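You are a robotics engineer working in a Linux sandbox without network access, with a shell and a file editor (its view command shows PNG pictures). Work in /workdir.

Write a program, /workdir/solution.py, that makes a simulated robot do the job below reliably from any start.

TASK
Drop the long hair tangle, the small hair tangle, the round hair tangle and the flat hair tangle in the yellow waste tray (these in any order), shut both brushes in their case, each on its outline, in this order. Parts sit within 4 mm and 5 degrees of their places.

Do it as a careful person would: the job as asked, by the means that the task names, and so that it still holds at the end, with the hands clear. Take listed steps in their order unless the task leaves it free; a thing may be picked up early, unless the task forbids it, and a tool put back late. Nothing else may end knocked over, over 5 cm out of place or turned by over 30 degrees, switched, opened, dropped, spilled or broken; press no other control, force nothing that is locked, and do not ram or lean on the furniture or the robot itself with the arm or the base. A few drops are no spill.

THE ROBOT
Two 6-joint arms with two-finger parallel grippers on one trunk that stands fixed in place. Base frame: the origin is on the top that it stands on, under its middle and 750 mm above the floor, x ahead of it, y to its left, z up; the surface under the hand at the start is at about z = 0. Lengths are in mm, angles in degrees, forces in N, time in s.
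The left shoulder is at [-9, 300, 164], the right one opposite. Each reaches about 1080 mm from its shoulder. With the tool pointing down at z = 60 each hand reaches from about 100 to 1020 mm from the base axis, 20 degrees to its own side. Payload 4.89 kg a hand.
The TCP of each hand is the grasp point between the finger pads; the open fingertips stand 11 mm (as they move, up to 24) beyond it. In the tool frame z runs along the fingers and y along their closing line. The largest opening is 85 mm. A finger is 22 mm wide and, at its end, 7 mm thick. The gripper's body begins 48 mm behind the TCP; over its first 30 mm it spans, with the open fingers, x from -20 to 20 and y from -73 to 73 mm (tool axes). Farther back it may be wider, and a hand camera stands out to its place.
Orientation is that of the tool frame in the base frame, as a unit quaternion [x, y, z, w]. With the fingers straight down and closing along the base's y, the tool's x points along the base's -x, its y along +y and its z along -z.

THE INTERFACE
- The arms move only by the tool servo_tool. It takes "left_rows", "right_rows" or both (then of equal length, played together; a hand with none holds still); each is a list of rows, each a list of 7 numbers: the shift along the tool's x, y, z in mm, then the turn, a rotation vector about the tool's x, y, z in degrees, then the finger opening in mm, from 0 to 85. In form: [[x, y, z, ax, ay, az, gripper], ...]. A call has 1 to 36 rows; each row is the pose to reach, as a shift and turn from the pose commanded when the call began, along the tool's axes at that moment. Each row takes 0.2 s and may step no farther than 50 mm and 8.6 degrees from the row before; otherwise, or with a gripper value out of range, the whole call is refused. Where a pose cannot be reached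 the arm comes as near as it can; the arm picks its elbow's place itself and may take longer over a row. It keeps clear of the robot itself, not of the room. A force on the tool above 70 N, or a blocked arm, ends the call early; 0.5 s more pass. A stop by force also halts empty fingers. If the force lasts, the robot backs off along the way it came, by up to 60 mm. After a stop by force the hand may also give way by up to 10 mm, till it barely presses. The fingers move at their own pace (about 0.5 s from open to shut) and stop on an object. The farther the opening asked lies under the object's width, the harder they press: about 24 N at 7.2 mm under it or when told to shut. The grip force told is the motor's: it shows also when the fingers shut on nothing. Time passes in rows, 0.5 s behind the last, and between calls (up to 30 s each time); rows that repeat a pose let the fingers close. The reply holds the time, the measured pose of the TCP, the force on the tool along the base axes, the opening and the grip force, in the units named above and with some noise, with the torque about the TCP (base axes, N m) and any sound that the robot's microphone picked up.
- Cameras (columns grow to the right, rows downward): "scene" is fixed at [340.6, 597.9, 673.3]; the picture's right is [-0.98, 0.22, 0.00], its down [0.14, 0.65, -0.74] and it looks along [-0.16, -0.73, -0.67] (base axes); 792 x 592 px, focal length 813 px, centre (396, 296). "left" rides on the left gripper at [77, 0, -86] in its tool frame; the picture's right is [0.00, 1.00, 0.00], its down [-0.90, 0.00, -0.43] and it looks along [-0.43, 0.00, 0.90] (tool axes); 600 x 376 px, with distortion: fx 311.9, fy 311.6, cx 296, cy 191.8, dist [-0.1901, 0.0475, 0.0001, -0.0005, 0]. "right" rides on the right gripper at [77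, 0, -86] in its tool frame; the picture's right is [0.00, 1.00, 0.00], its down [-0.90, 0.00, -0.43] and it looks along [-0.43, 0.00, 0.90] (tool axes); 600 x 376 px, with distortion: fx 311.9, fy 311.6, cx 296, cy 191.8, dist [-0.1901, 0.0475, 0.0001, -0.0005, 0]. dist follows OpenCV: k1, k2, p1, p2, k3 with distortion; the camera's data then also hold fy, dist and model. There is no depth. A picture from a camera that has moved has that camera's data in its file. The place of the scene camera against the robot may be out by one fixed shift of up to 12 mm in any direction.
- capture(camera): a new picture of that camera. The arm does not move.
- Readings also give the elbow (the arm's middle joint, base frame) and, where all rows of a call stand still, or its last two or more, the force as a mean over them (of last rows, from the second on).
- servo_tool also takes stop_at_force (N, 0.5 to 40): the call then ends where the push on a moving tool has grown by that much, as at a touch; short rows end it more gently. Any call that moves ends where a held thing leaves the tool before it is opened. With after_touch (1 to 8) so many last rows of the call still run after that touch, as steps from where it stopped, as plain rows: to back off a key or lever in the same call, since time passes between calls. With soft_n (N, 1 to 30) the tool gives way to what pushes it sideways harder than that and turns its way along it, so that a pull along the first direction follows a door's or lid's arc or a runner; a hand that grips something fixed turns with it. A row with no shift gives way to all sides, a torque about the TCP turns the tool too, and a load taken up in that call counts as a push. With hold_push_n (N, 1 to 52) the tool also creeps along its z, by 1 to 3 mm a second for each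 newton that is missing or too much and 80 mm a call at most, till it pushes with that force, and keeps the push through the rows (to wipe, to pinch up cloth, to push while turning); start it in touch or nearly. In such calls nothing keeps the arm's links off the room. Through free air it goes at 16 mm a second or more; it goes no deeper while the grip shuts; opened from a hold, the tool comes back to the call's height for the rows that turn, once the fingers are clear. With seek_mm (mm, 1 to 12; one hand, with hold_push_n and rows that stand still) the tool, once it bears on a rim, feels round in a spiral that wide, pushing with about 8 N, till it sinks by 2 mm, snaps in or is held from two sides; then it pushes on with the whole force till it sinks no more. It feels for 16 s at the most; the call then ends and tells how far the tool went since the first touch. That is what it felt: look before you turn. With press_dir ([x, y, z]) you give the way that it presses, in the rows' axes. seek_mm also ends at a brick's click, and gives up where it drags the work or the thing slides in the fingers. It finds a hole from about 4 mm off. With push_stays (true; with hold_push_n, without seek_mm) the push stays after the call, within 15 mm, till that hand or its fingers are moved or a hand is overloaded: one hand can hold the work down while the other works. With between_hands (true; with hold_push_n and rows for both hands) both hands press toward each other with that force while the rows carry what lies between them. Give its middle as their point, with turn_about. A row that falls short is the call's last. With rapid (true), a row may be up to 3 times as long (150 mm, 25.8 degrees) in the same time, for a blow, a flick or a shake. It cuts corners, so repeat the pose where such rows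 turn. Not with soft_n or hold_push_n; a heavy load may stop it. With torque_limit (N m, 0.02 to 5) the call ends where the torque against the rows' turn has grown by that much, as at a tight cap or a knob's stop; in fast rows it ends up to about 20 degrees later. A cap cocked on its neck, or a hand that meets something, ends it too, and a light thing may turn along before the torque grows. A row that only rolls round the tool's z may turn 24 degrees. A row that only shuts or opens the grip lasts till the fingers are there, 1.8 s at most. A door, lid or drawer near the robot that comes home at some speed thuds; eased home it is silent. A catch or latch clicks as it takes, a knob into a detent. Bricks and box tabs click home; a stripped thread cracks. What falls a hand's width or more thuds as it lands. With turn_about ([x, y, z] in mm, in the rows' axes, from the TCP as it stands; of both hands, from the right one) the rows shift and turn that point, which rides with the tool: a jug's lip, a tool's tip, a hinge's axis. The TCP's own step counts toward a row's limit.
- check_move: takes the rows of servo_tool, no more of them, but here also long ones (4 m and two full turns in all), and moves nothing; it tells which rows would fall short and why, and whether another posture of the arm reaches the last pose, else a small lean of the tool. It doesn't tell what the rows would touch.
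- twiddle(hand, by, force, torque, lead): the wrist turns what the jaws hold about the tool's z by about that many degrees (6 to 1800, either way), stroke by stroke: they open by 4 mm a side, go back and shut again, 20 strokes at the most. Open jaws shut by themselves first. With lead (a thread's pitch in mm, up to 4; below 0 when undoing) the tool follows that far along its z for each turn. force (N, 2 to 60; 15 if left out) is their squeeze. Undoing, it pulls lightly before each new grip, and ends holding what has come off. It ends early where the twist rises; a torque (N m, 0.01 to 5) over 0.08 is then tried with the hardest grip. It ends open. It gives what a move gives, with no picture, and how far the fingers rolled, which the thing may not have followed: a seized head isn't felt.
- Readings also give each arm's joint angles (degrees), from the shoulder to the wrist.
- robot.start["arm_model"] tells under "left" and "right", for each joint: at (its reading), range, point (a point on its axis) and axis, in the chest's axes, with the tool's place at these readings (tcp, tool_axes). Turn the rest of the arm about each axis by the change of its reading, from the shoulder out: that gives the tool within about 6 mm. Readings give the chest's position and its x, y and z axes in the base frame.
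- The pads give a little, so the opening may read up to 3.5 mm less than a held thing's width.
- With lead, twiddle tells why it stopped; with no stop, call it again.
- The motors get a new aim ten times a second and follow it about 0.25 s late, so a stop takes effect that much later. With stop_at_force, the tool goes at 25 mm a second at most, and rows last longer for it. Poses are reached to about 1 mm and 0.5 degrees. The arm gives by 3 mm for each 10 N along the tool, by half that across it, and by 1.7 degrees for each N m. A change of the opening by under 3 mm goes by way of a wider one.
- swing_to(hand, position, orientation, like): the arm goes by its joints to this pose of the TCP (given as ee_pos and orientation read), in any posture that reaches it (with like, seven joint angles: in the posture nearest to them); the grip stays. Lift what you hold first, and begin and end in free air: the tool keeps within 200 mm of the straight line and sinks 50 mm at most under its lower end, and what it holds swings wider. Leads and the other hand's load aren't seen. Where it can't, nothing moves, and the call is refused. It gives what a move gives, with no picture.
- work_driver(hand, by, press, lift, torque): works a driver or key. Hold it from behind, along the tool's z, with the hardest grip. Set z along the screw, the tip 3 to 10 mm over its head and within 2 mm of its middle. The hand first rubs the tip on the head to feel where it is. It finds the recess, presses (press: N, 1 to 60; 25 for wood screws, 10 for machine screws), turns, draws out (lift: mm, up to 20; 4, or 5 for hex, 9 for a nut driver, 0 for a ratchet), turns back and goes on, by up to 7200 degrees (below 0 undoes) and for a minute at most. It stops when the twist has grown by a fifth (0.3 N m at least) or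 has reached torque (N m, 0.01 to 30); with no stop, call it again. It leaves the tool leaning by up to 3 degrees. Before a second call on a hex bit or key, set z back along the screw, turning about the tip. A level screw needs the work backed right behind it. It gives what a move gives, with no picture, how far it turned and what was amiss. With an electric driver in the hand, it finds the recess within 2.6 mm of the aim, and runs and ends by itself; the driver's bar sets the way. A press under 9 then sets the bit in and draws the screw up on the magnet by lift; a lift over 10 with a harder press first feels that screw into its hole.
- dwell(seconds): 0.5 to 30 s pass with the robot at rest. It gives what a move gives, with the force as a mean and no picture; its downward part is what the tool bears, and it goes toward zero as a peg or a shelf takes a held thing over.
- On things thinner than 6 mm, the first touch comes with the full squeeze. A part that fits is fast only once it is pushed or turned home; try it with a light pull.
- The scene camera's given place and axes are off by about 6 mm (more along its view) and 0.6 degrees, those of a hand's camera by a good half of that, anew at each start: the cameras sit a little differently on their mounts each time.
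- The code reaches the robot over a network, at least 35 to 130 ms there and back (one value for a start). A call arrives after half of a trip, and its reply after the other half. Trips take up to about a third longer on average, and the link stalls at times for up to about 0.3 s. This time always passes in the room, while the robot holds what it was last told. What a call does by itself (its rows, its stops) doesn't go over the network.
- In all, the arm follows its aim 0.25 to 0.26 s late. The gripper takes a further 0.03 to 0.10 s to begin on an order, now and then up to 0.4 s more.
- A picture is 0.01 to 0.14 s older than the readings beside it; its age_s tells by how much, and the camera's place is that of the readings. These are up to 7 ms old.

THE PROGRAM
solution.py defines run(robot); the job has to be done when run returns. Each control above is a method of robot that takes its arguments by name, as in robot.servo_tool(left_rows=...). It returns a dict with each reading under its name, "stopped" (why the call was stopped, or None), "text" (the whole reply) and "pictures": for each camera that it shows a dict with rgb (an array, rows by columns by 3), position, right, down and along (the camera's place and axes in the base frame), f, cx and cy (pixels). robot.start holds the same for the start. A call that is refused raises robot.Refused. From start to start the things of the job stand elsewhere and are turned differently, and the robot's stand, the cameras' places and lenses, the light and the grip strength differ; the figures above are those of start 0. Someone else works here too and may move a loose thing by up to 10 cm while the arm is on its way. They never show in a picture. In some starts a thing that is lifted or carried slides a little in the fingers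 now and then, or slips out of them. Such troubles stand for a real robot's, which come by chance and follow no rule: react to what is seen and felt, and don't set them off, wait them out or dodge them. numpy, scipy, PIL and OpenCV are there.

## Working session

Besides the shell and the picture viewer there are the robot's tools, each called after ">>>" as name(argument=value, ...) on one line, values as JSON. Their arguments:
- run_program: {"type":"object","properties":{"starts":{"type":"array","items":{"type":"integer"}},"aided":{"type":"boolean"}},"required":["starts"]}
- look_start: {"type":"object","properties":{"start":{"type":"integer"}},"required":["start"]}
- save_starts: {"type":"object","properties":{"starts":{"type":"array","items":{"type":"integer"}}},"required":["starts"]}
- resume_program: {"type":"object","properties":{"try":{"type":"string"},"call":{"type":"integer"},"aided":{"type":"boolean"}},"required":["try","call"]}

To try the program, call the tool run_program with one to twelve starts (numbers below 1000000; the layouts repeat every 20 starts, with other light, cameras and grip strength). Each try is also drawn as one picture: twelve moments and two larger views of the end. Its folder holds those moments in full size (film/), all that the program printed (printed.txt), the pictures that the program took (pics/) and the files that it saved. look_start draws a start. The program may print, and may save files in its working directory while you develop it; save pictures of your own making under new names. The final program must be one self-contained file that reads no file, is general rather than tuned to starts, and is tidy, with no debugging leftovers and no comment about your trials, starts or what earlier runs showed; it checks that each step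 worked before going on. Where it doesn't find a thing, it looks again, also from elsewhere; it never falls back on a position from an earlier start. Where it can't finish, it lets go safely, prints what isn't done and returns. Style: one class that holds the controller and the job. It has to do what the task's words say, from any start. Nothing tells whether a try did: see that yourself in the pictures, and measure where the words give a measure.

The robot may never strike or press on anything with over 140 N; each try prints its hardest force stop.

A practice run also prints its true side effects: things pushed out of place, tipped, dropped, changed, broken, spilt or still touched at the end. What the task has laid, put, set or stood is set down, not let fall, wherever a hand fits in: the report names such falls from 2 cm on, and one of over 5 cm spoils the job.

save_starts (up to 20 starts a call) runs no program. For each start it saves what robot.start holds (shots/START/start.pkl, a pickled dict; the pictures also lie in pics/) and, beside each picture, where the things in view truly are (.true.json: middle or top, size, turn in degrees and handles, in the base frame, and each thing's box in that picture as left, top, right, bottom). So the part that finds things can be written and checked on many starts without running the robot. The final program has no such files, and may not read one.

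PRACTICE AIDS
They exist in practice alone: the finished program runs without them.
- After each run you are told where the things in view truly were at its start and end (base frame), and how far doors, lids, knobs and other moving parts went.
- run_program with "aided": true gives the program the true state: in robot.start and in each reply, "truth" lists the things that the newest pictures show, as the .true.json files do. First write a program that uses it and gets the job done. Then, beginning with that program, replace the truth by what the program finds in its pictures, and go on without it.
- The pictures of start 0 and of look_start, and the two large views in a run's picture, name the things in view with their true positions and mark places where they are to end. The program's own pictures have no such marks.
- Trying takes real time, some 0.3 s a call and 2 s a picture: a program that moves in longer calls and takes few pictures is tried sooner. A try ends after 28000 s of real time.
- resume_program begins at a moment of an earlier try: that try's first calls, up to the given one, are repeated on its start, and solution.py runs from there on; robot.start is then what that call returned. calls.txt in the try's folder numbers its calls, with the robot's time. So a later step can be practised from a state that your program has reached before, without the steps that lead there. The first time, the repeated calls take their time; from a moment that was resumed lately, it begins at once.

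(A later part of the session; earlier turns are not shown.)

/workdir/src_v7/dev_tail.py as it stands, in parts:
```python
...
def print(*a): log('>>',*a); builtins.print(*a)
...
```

```bash
cd /workdir && cmp solution.py final_d.py && echo same && ls runs/049_start72017 runs/049_start72017/pics | head -80 && cat runs/049_start72017/printed.txt && tail -n 62 runs/049_start72017/calls.txt | cut -c1-170; cat trays.py
```

```text
same
runs/049_start72017:
calls.txt
film
film.png
pics
printed.txt
solution.py

runs/049_start72017/pics:
000_left.json
000_left.png
000_right.json
000_right.png
000_scene.json
000_scene.png
003_left.json
003_left.png
007_right.json
007_right.png
010_right.json
010_right.png
014_left.json
014_left.png
017_left.json
017_left.png
020_left.json
020_left.png
026_right.json
026_right.png
028_right.json
028_right.png
031_right.json
031_right.png
037_right.json
037_right.png
040_right.json
040_right.png
054_right.json
054_right.png
059_right.json
059_right.png
074_right.json
074_right.png
082_right.json
082_right.png
084_right.json
084_right.png
088_right.json
088_right.png
102_right.json
102_right.png
110_right.json
110_right.png
112_right.json
112_right.png
114_right.json
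114_right.png
118_right.json
118_right.png
131_right.json
131_right.png
139_right.json
139_right.png
141_right.json
141_right.png
145_right.json
145_right.png
157_right.json
157_right.png
165_right.json
165_right.png
167_right.json
167_right.png
169_right.json
169_right.png
171_right.json
171_right.png
174_right.json
174_right.png
180_right.json
Setback: the lid is not where it was.
The job is done.
149 346.4 s servo_tool
150 348.4 s servo_tool
151 352.3 s servo_tool
152 352.4 s capture
153 355.8 s servo_tool
154 355.9 s capture
155 359.8 s servo_tool
156 359.9 s capture
157 363.1 s servo_tool
158 363.2 s capture
159 365.1 s servo_tool
160 367.4 s servo_tool
161 368.6 s servo_tool
162 370.7 s servo_tool
163 374.3 s servo_tool
164 374.4 s capture
165 376.3 s servo_tool
166 379.4 s servo_tool
167 380.5 s servo_tool
168 382.5 s servo_tool
169 386.4 s servo_tool
170 386.4 s capture
171 388.6 s servo_tool
172 388.7 s capture
173 391.0 s servo_tool
174 391.0 s capture
175 395.9 s servo_tool
176 395.9 s capture
177 397.9 s servo_tool
178 403.4 s servo_tool
179 405.8 s servo_tool
180 408.4 s servo_tool
181 408.4 s capture
182 411.1 s servo_tool
183 414.4 s servo_tool
184 414.4 s capture
185 417.6 s servo_tool
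186 417.6 s capture
187 424.0 s servo_tool
188 424.1 s capture
189 430.1 s servo_tool
190 430.1 s capture
191 431.6 s servo_tool
192 433.2 s servo_tool
193 434.4 s servo_tool
194 441.4 s servo_tool
195 442.5 s servo_tool
196 444.1 s servo_tool
197 445.8 s servo_tool
198 445.9 s capture
199 452.5 s servo_tool
200 455.2 s servo_tool
201 455.3 s capture
202 456.9 s servo_tool
203 458.4 s servo_tool
204 459.6 s servo_tool
205 466.6 s servo_tool
206 467.7 s servo_tool
207 469.3 s servo_tool
208 473.6 s servo_tool
209 473.6 s capture
210 478.5 s servo_tool
"""montage of the last close view of the tray, and the last view of the open case, for runs"""
import sys,glob,json,cv2,numpy as np
ims=[]
for d in sorted(sum((glob.glob(f'runs/{a}*') for a in sys.argv[1:]),[])):
    best=None
    for f in sorted(glob.glob(d+'/pics/*_right.png')):
        im=cv2.imread(f); x=im.astype(float)+3; y=(x[...,0]/x[...,1]<0.55)&(x[...,2]>x[...,1])&(x[...,1]>25)
        if y.sum()>11000: best=im,y
    im,y=best; r,c=np.median(np.argwhere(y),axis=0).astype(int); im=cv2.copyMakeBorder(im,150,150,150,150,0)[r+20:r+280,c+20:c+280]
    im=(255*(im/max(1,np.percentile(im,99)))**0.7).clip(0,255).astype(np.uint8); cv2.putText(im,d[-5:],(3,16),0,0.55,(0,0,255),2); ims.append(im)
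while len(ims)%5: ims.append(0*ims[0])
cv2.imwrite('v/a.png',np.vstack([np.hstack(ims[i:i+5]) for i in range(0,len(ims),5)]))
```

View /workdir/runs/049_start72017/film.png

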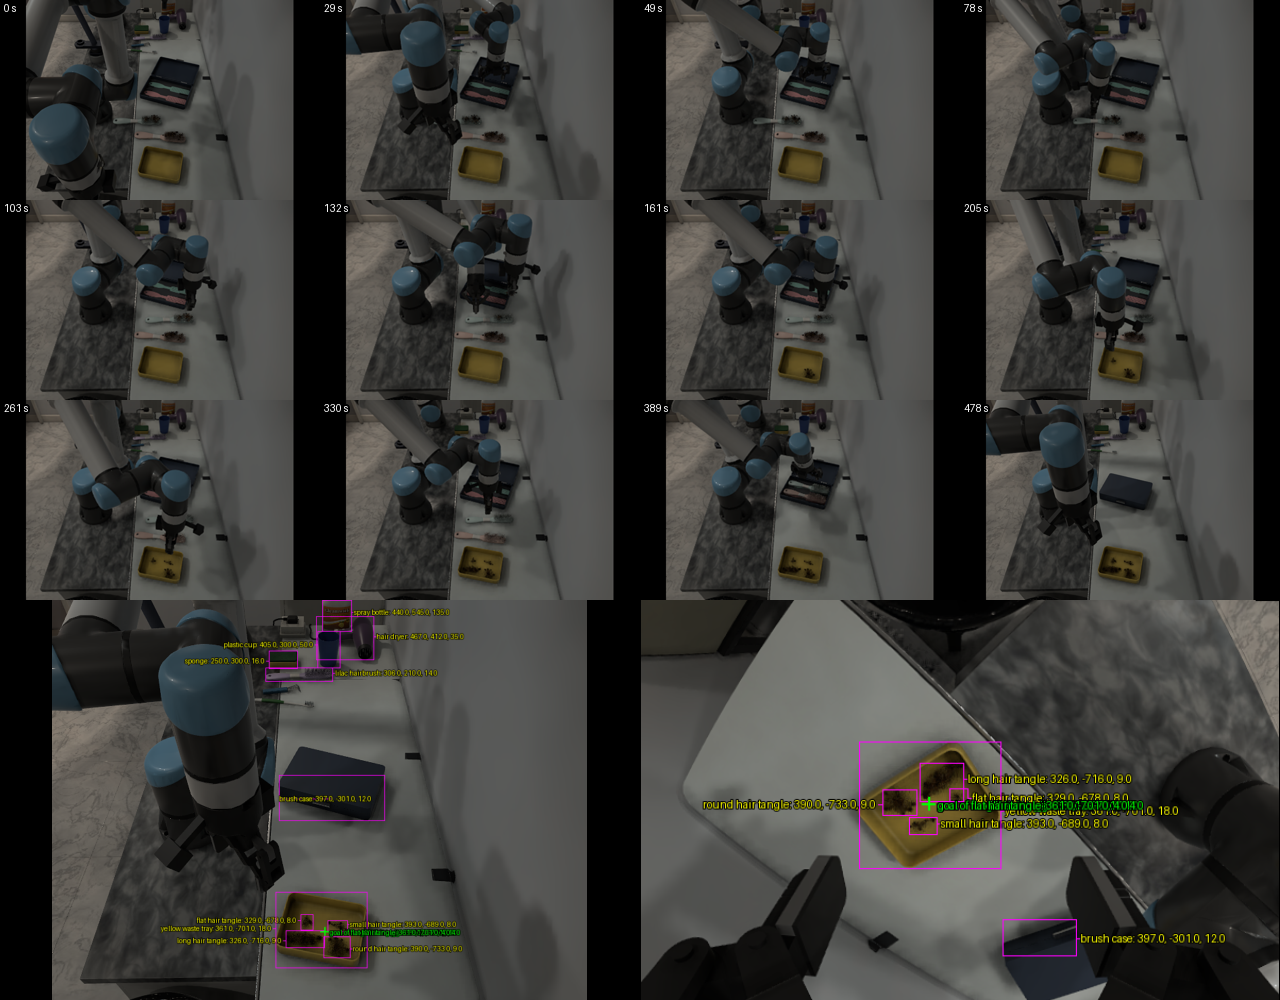

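```bash
cd /workdir && ls runs/049_start72017/pics | grep png | tail -14 && python3 - <<'E'
import glob,cv2,numpy as np
fs=sorted(glob.glob('runs/049_start72017/pics/*.png'))[-11:]
ims=[]
for f in fs:
    im=cv2.imread(f); im=(255*(im/np.percentile(im,99))**0.7).clip(0,255).astype(np.uint8)
    cv2.putText(im,f.split('/')[-1],(4,20),0,0.7,(0,0,255),2); ims.append(cv2.resize(im,(500,313)))
while len(ims)%3: ims.append(0*ims[0])
cv2.imwrite('v/b.png',np.vstack([np.hstack(ims[i:i+3]) for i in range(0,len(ims),3)]))
E
python3 trays.py 049
python3 - <<'E'
import numpy as np
# tray x,y,yaw; four tangles; case at start and end (true positions as reported)
D={72010:((344,-394,-90),[(305,-414),(382,-358),(377,-415),(310,-374)],(330,135),(328,138)),
72011:((452,-696,-88),[(419,-718),(485,-662),(486,-723),(419,-675)],(327,-188),(321,-192)),
72012:((451,-706,-102),[(416,-718),(496,-682),(480,-737),(423,-674)],(413,-225),(415,-226)),
72013:((434,-694,-117),[(396,-697),(471,-691),(461,-733),(412,-662)],(319,-119),(323,-114)),
72014:((455,-714,-65),[(431,-745),(479,-663),(500,-714),(416,-711)],(402,-254),(407,-252)),
72015:((440,-483,-80),[(411,-505),(471,-454),(474,-503),(403,-467)],(360,36),(362,35)),
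72016:((435,-629,-102),[(401,-642),(473,-616),(474,-661),(406,-604)],(384,-175),(384,-182)),
72017:((361,-701,-103),[(326,-716),(393,-689),(390,-733),(329,-678)],(398,-296),(397,-301)),
72018:((487,-509,-83),[(454,-532),(524,-501),(522,-530),(453,-490)],(465,-81),(473,-85)),
72019:((416,-509,-115),[(381,-513),(468,-491),(443,-548),(412,-481)],(356,-63),(359,-68))}
for s,(t,h,a,b) in D.items():
    c,si=np.cos(np.radians(t[2])),np.sin(np.radians(t[2])); d=(np.array(h)-t[:2])@np.array([[c,-si],[si,c]])
    print(s,'worst tangle offset in tray (half sizes 60,80):',np.abs(d).max(0).round(),'case slid',np.hypot(*np.subtract(a,b)).round(1))
u=np.array([np.cos(np.radians(-110)),np.sin(np.radians(-110))])
print('72017 mint',np.round(np.array([409,-269])-([397,-301]-35*u),1),'pink',np.round(np.array([386,-333])-([397,-301]+35*u),1))
E
```

```text
193_right.png
200_right.png
206_right.png
209_right.png
211_right.png
213_right.png
218_left.png
222_right.png
224_right.png
226_right.png
228_right.png
237_right.png
240_right.png
249_right.png
72010 worst tangle offset in tray (half sizes 60,80): [36. 39.] case slid 3.6
72011 worst tangle offset in tray (half sizes 60,80): [33. 34.] case slid 7.2
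72012 worst tangle offset in tray (half sizes 60,80): [33. 39.] case slid 2.2
72013 worst tangle offset in tray (half sizes 60,80): [22. 42.] case slid 6.4
72014 worst tangle offset in tray (half sizes 60,80): [36. 43.] case slid 5.4
72015 worst tangle offset in tray (half sizes 60,80): [26. 36.] case slid 2.2
72016 worst tangle offset in tray (half sizes 60,80): [23. 45.] case slid 7.0
72017 worst tangle offset in tray (half sizes 60,80): [25. 36.] case slid 5.1
72018 worst tangle offset in tray (half sizes 60,80): [25. 38.] case slid 8.9
72019 worst tangle offset in tray (half sizes 60,80): [38. 41.] case slid 5.8
72017 mint [ 0.  -0.9] pink [1.  0.9]
```

View /workdir/v/b.png

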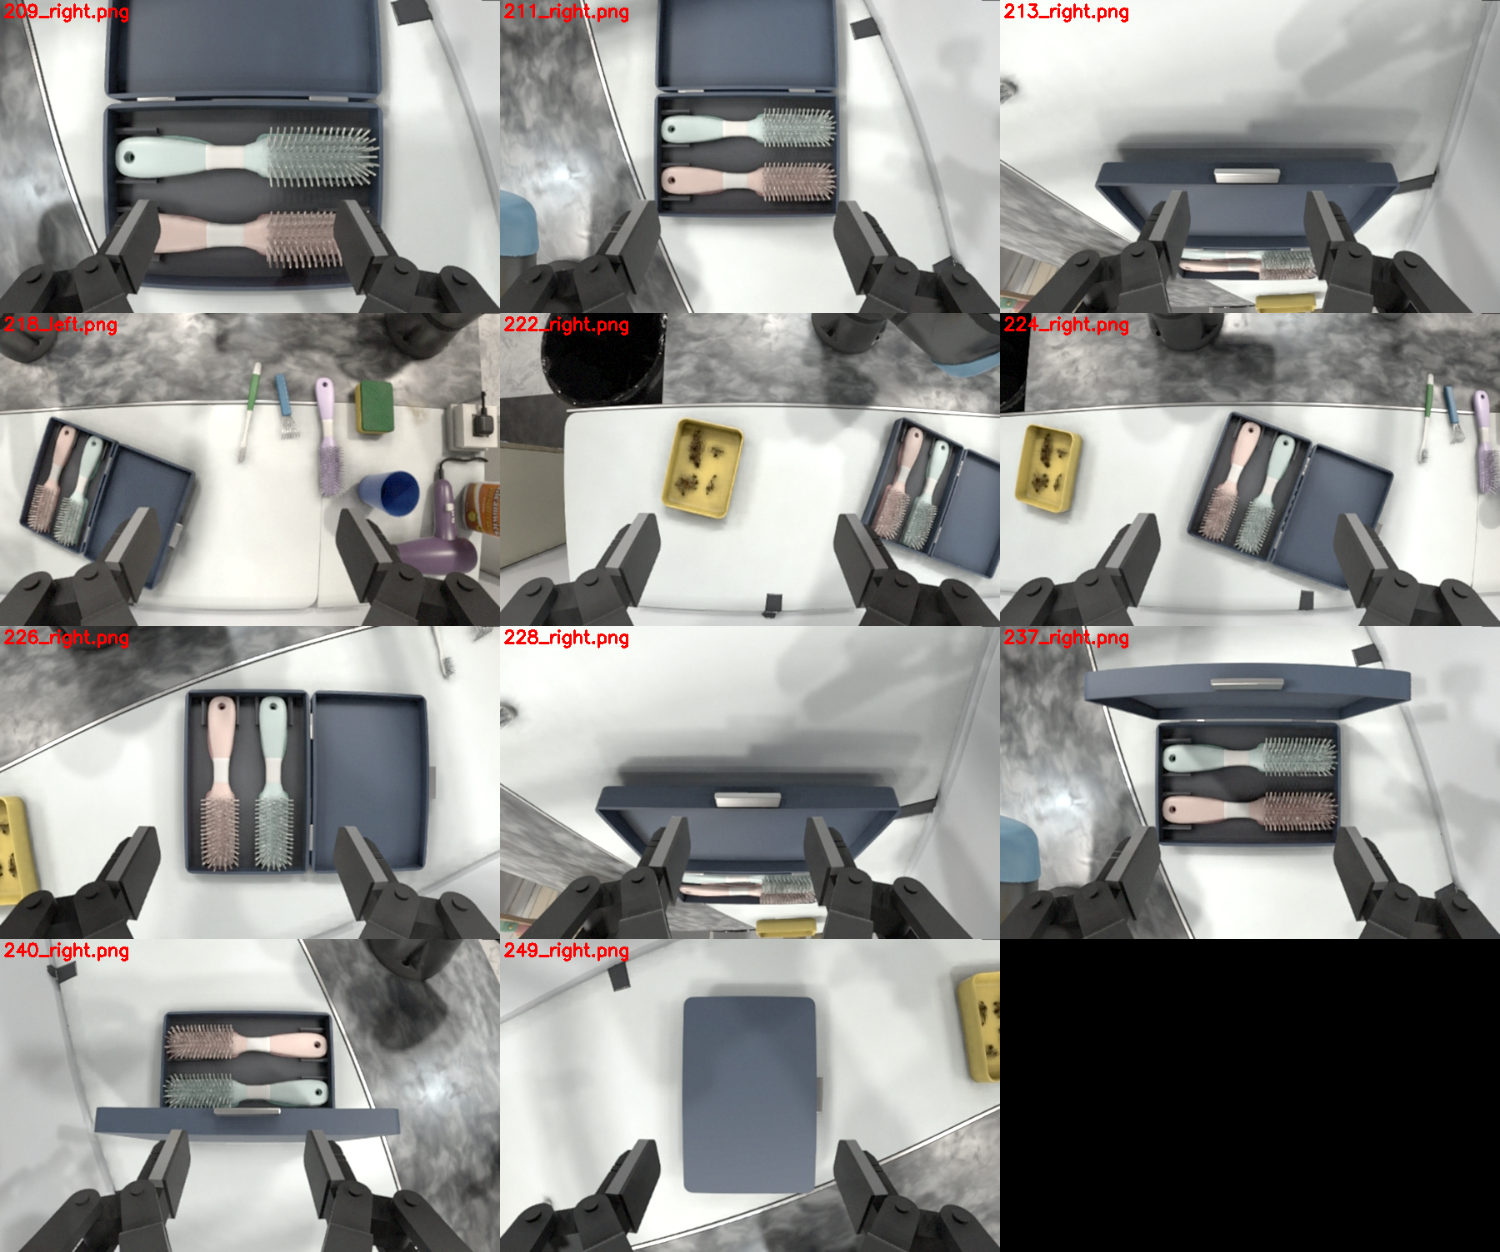

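View /workdir/v/a.png

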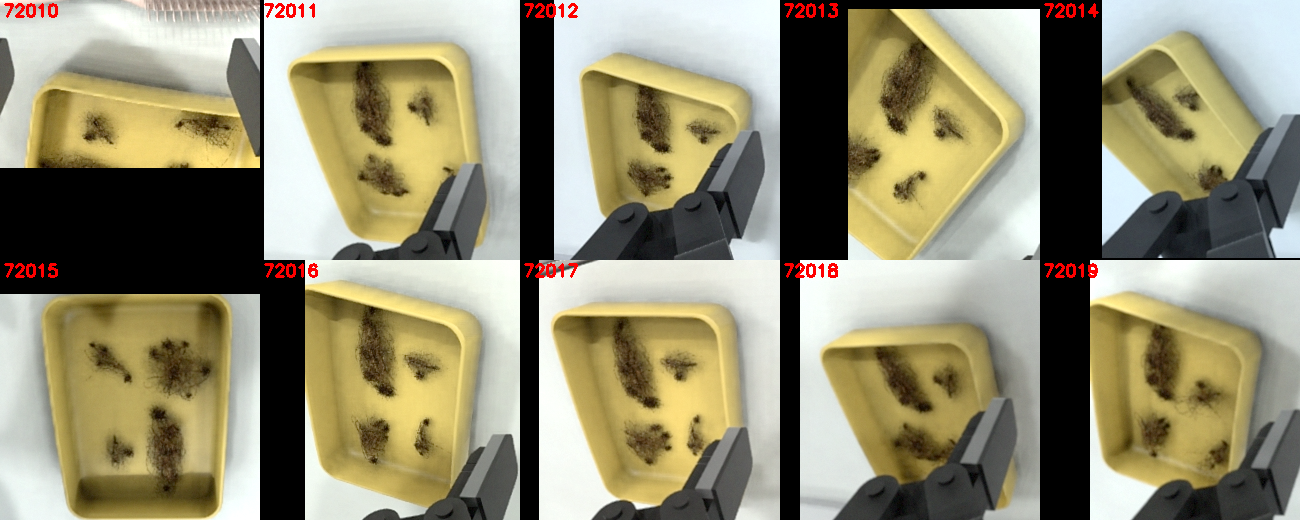

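```bash
cd /workdir && python3 - <<'E'
import glob,cv2,numpy as np
ims=[]
for d in sorted(glob.glob('runs/049_*')):
    f=sorted(glob.glob(d+'/pics/*.png'))[-3]
    im=cv2.imread(f); im=(255*(im/np.percentile(im,99))**0.7).clip(0,255).astype(np.uint8)
    cv2.putText(im,d[-5:]+' '+f.split('/')[-1],(4,20),0,0.7,(0,0,255),2); ims.append(im)
while len(ims)%3: ims.append(0*ims[0])
cv2.imwrite('v/b.png',np.vstack([np.hstack(ims[i:i+3]) for i in range(0,len(ims),3)]))
E
for d in runs/049_*; do cmp $d/solution.py solution.py || echo differs $d; done; grep -nE "open\(|pickle|truth|import os|imwrite" solution.py; awk 'length>140' solution.py | wc -l
```

```text
0
```

View /workdir/v/b.png

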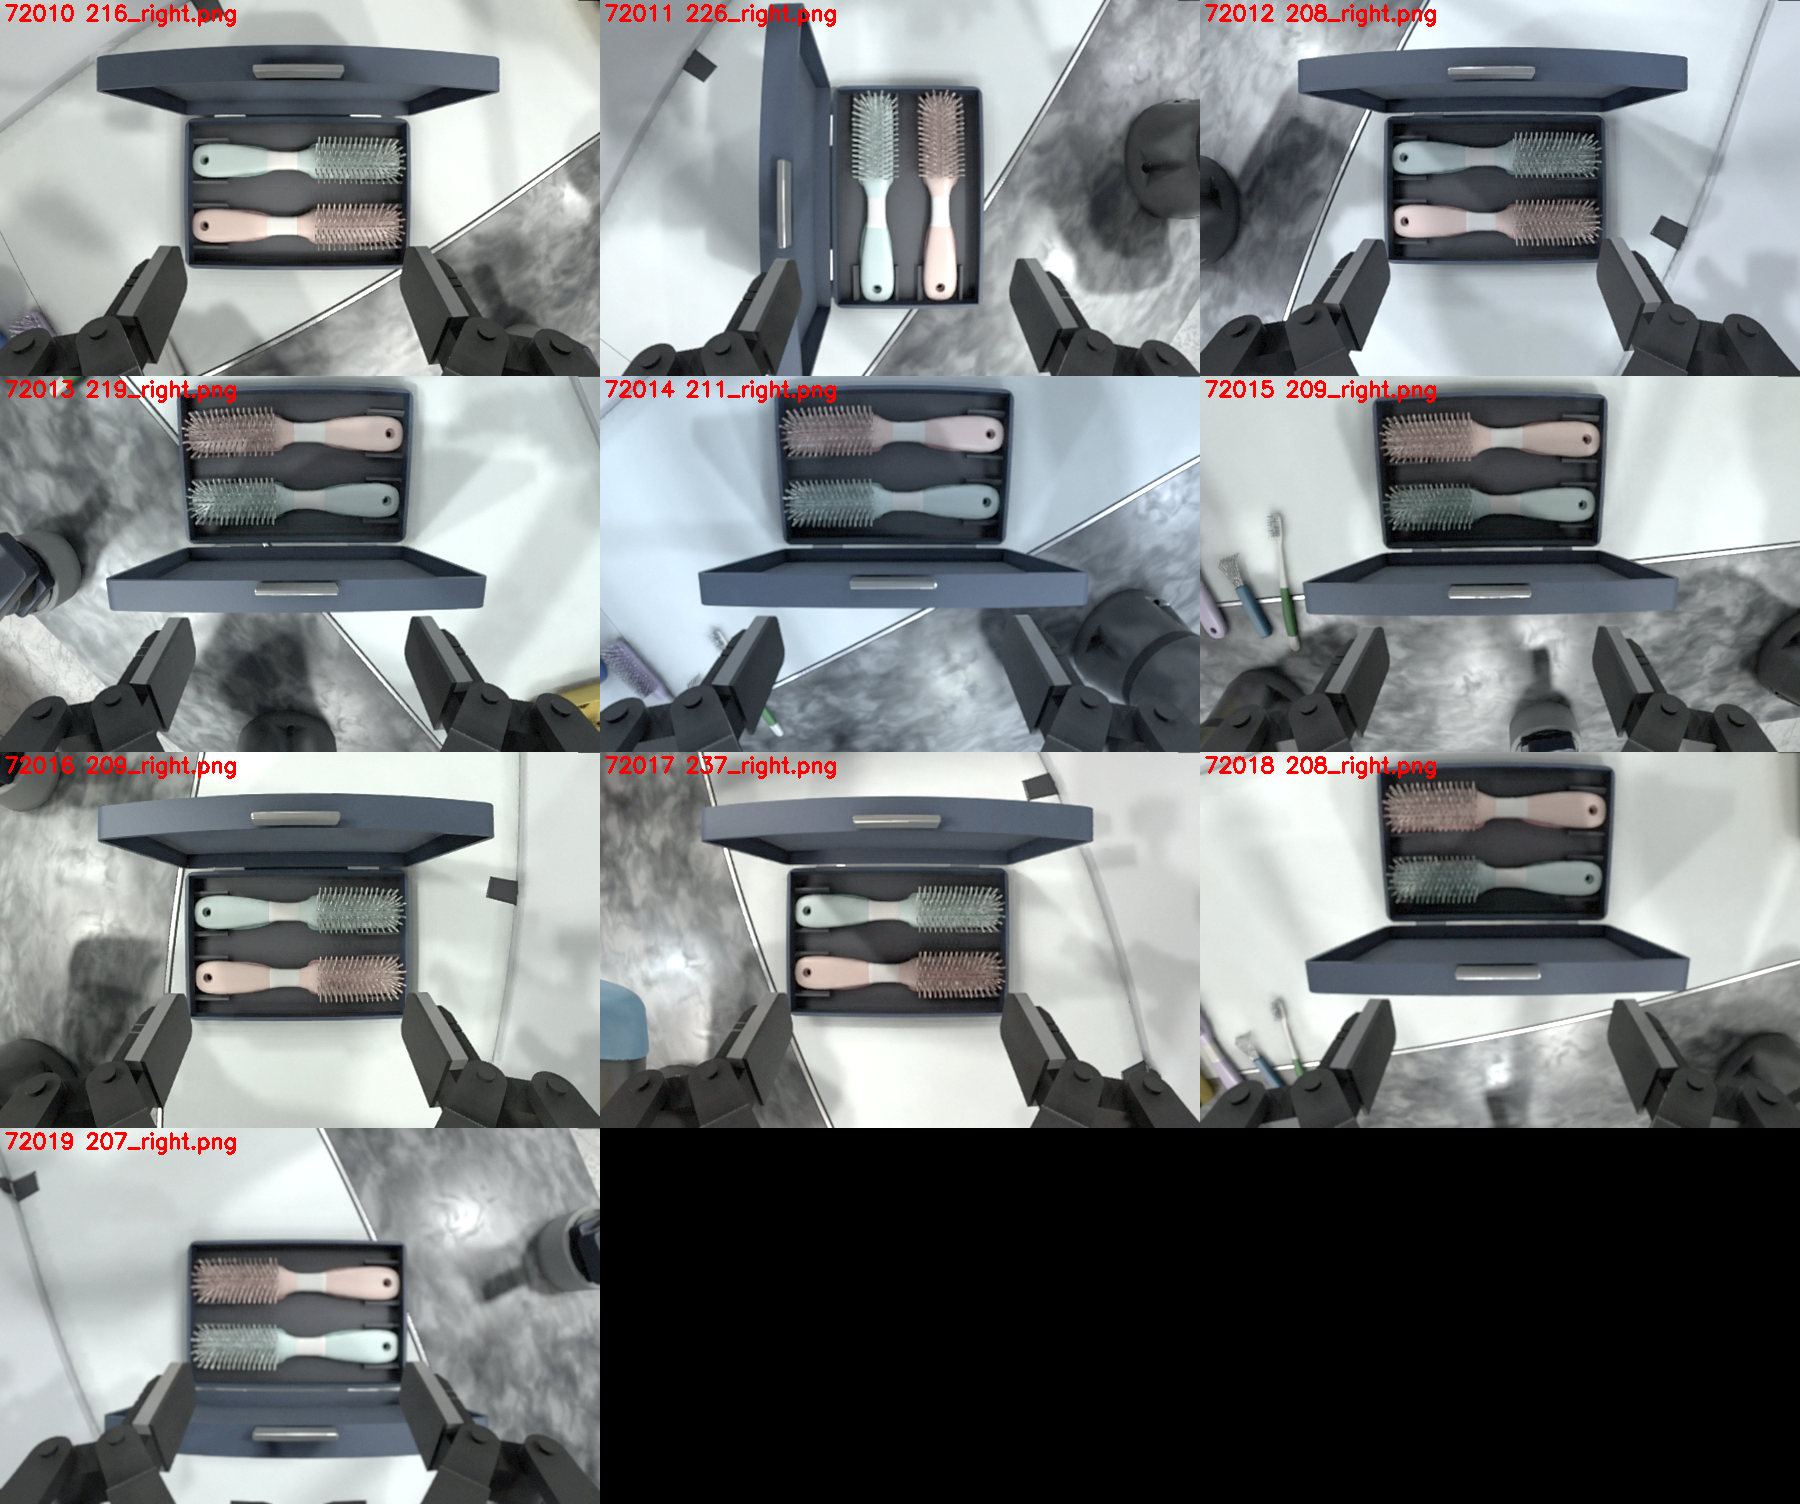

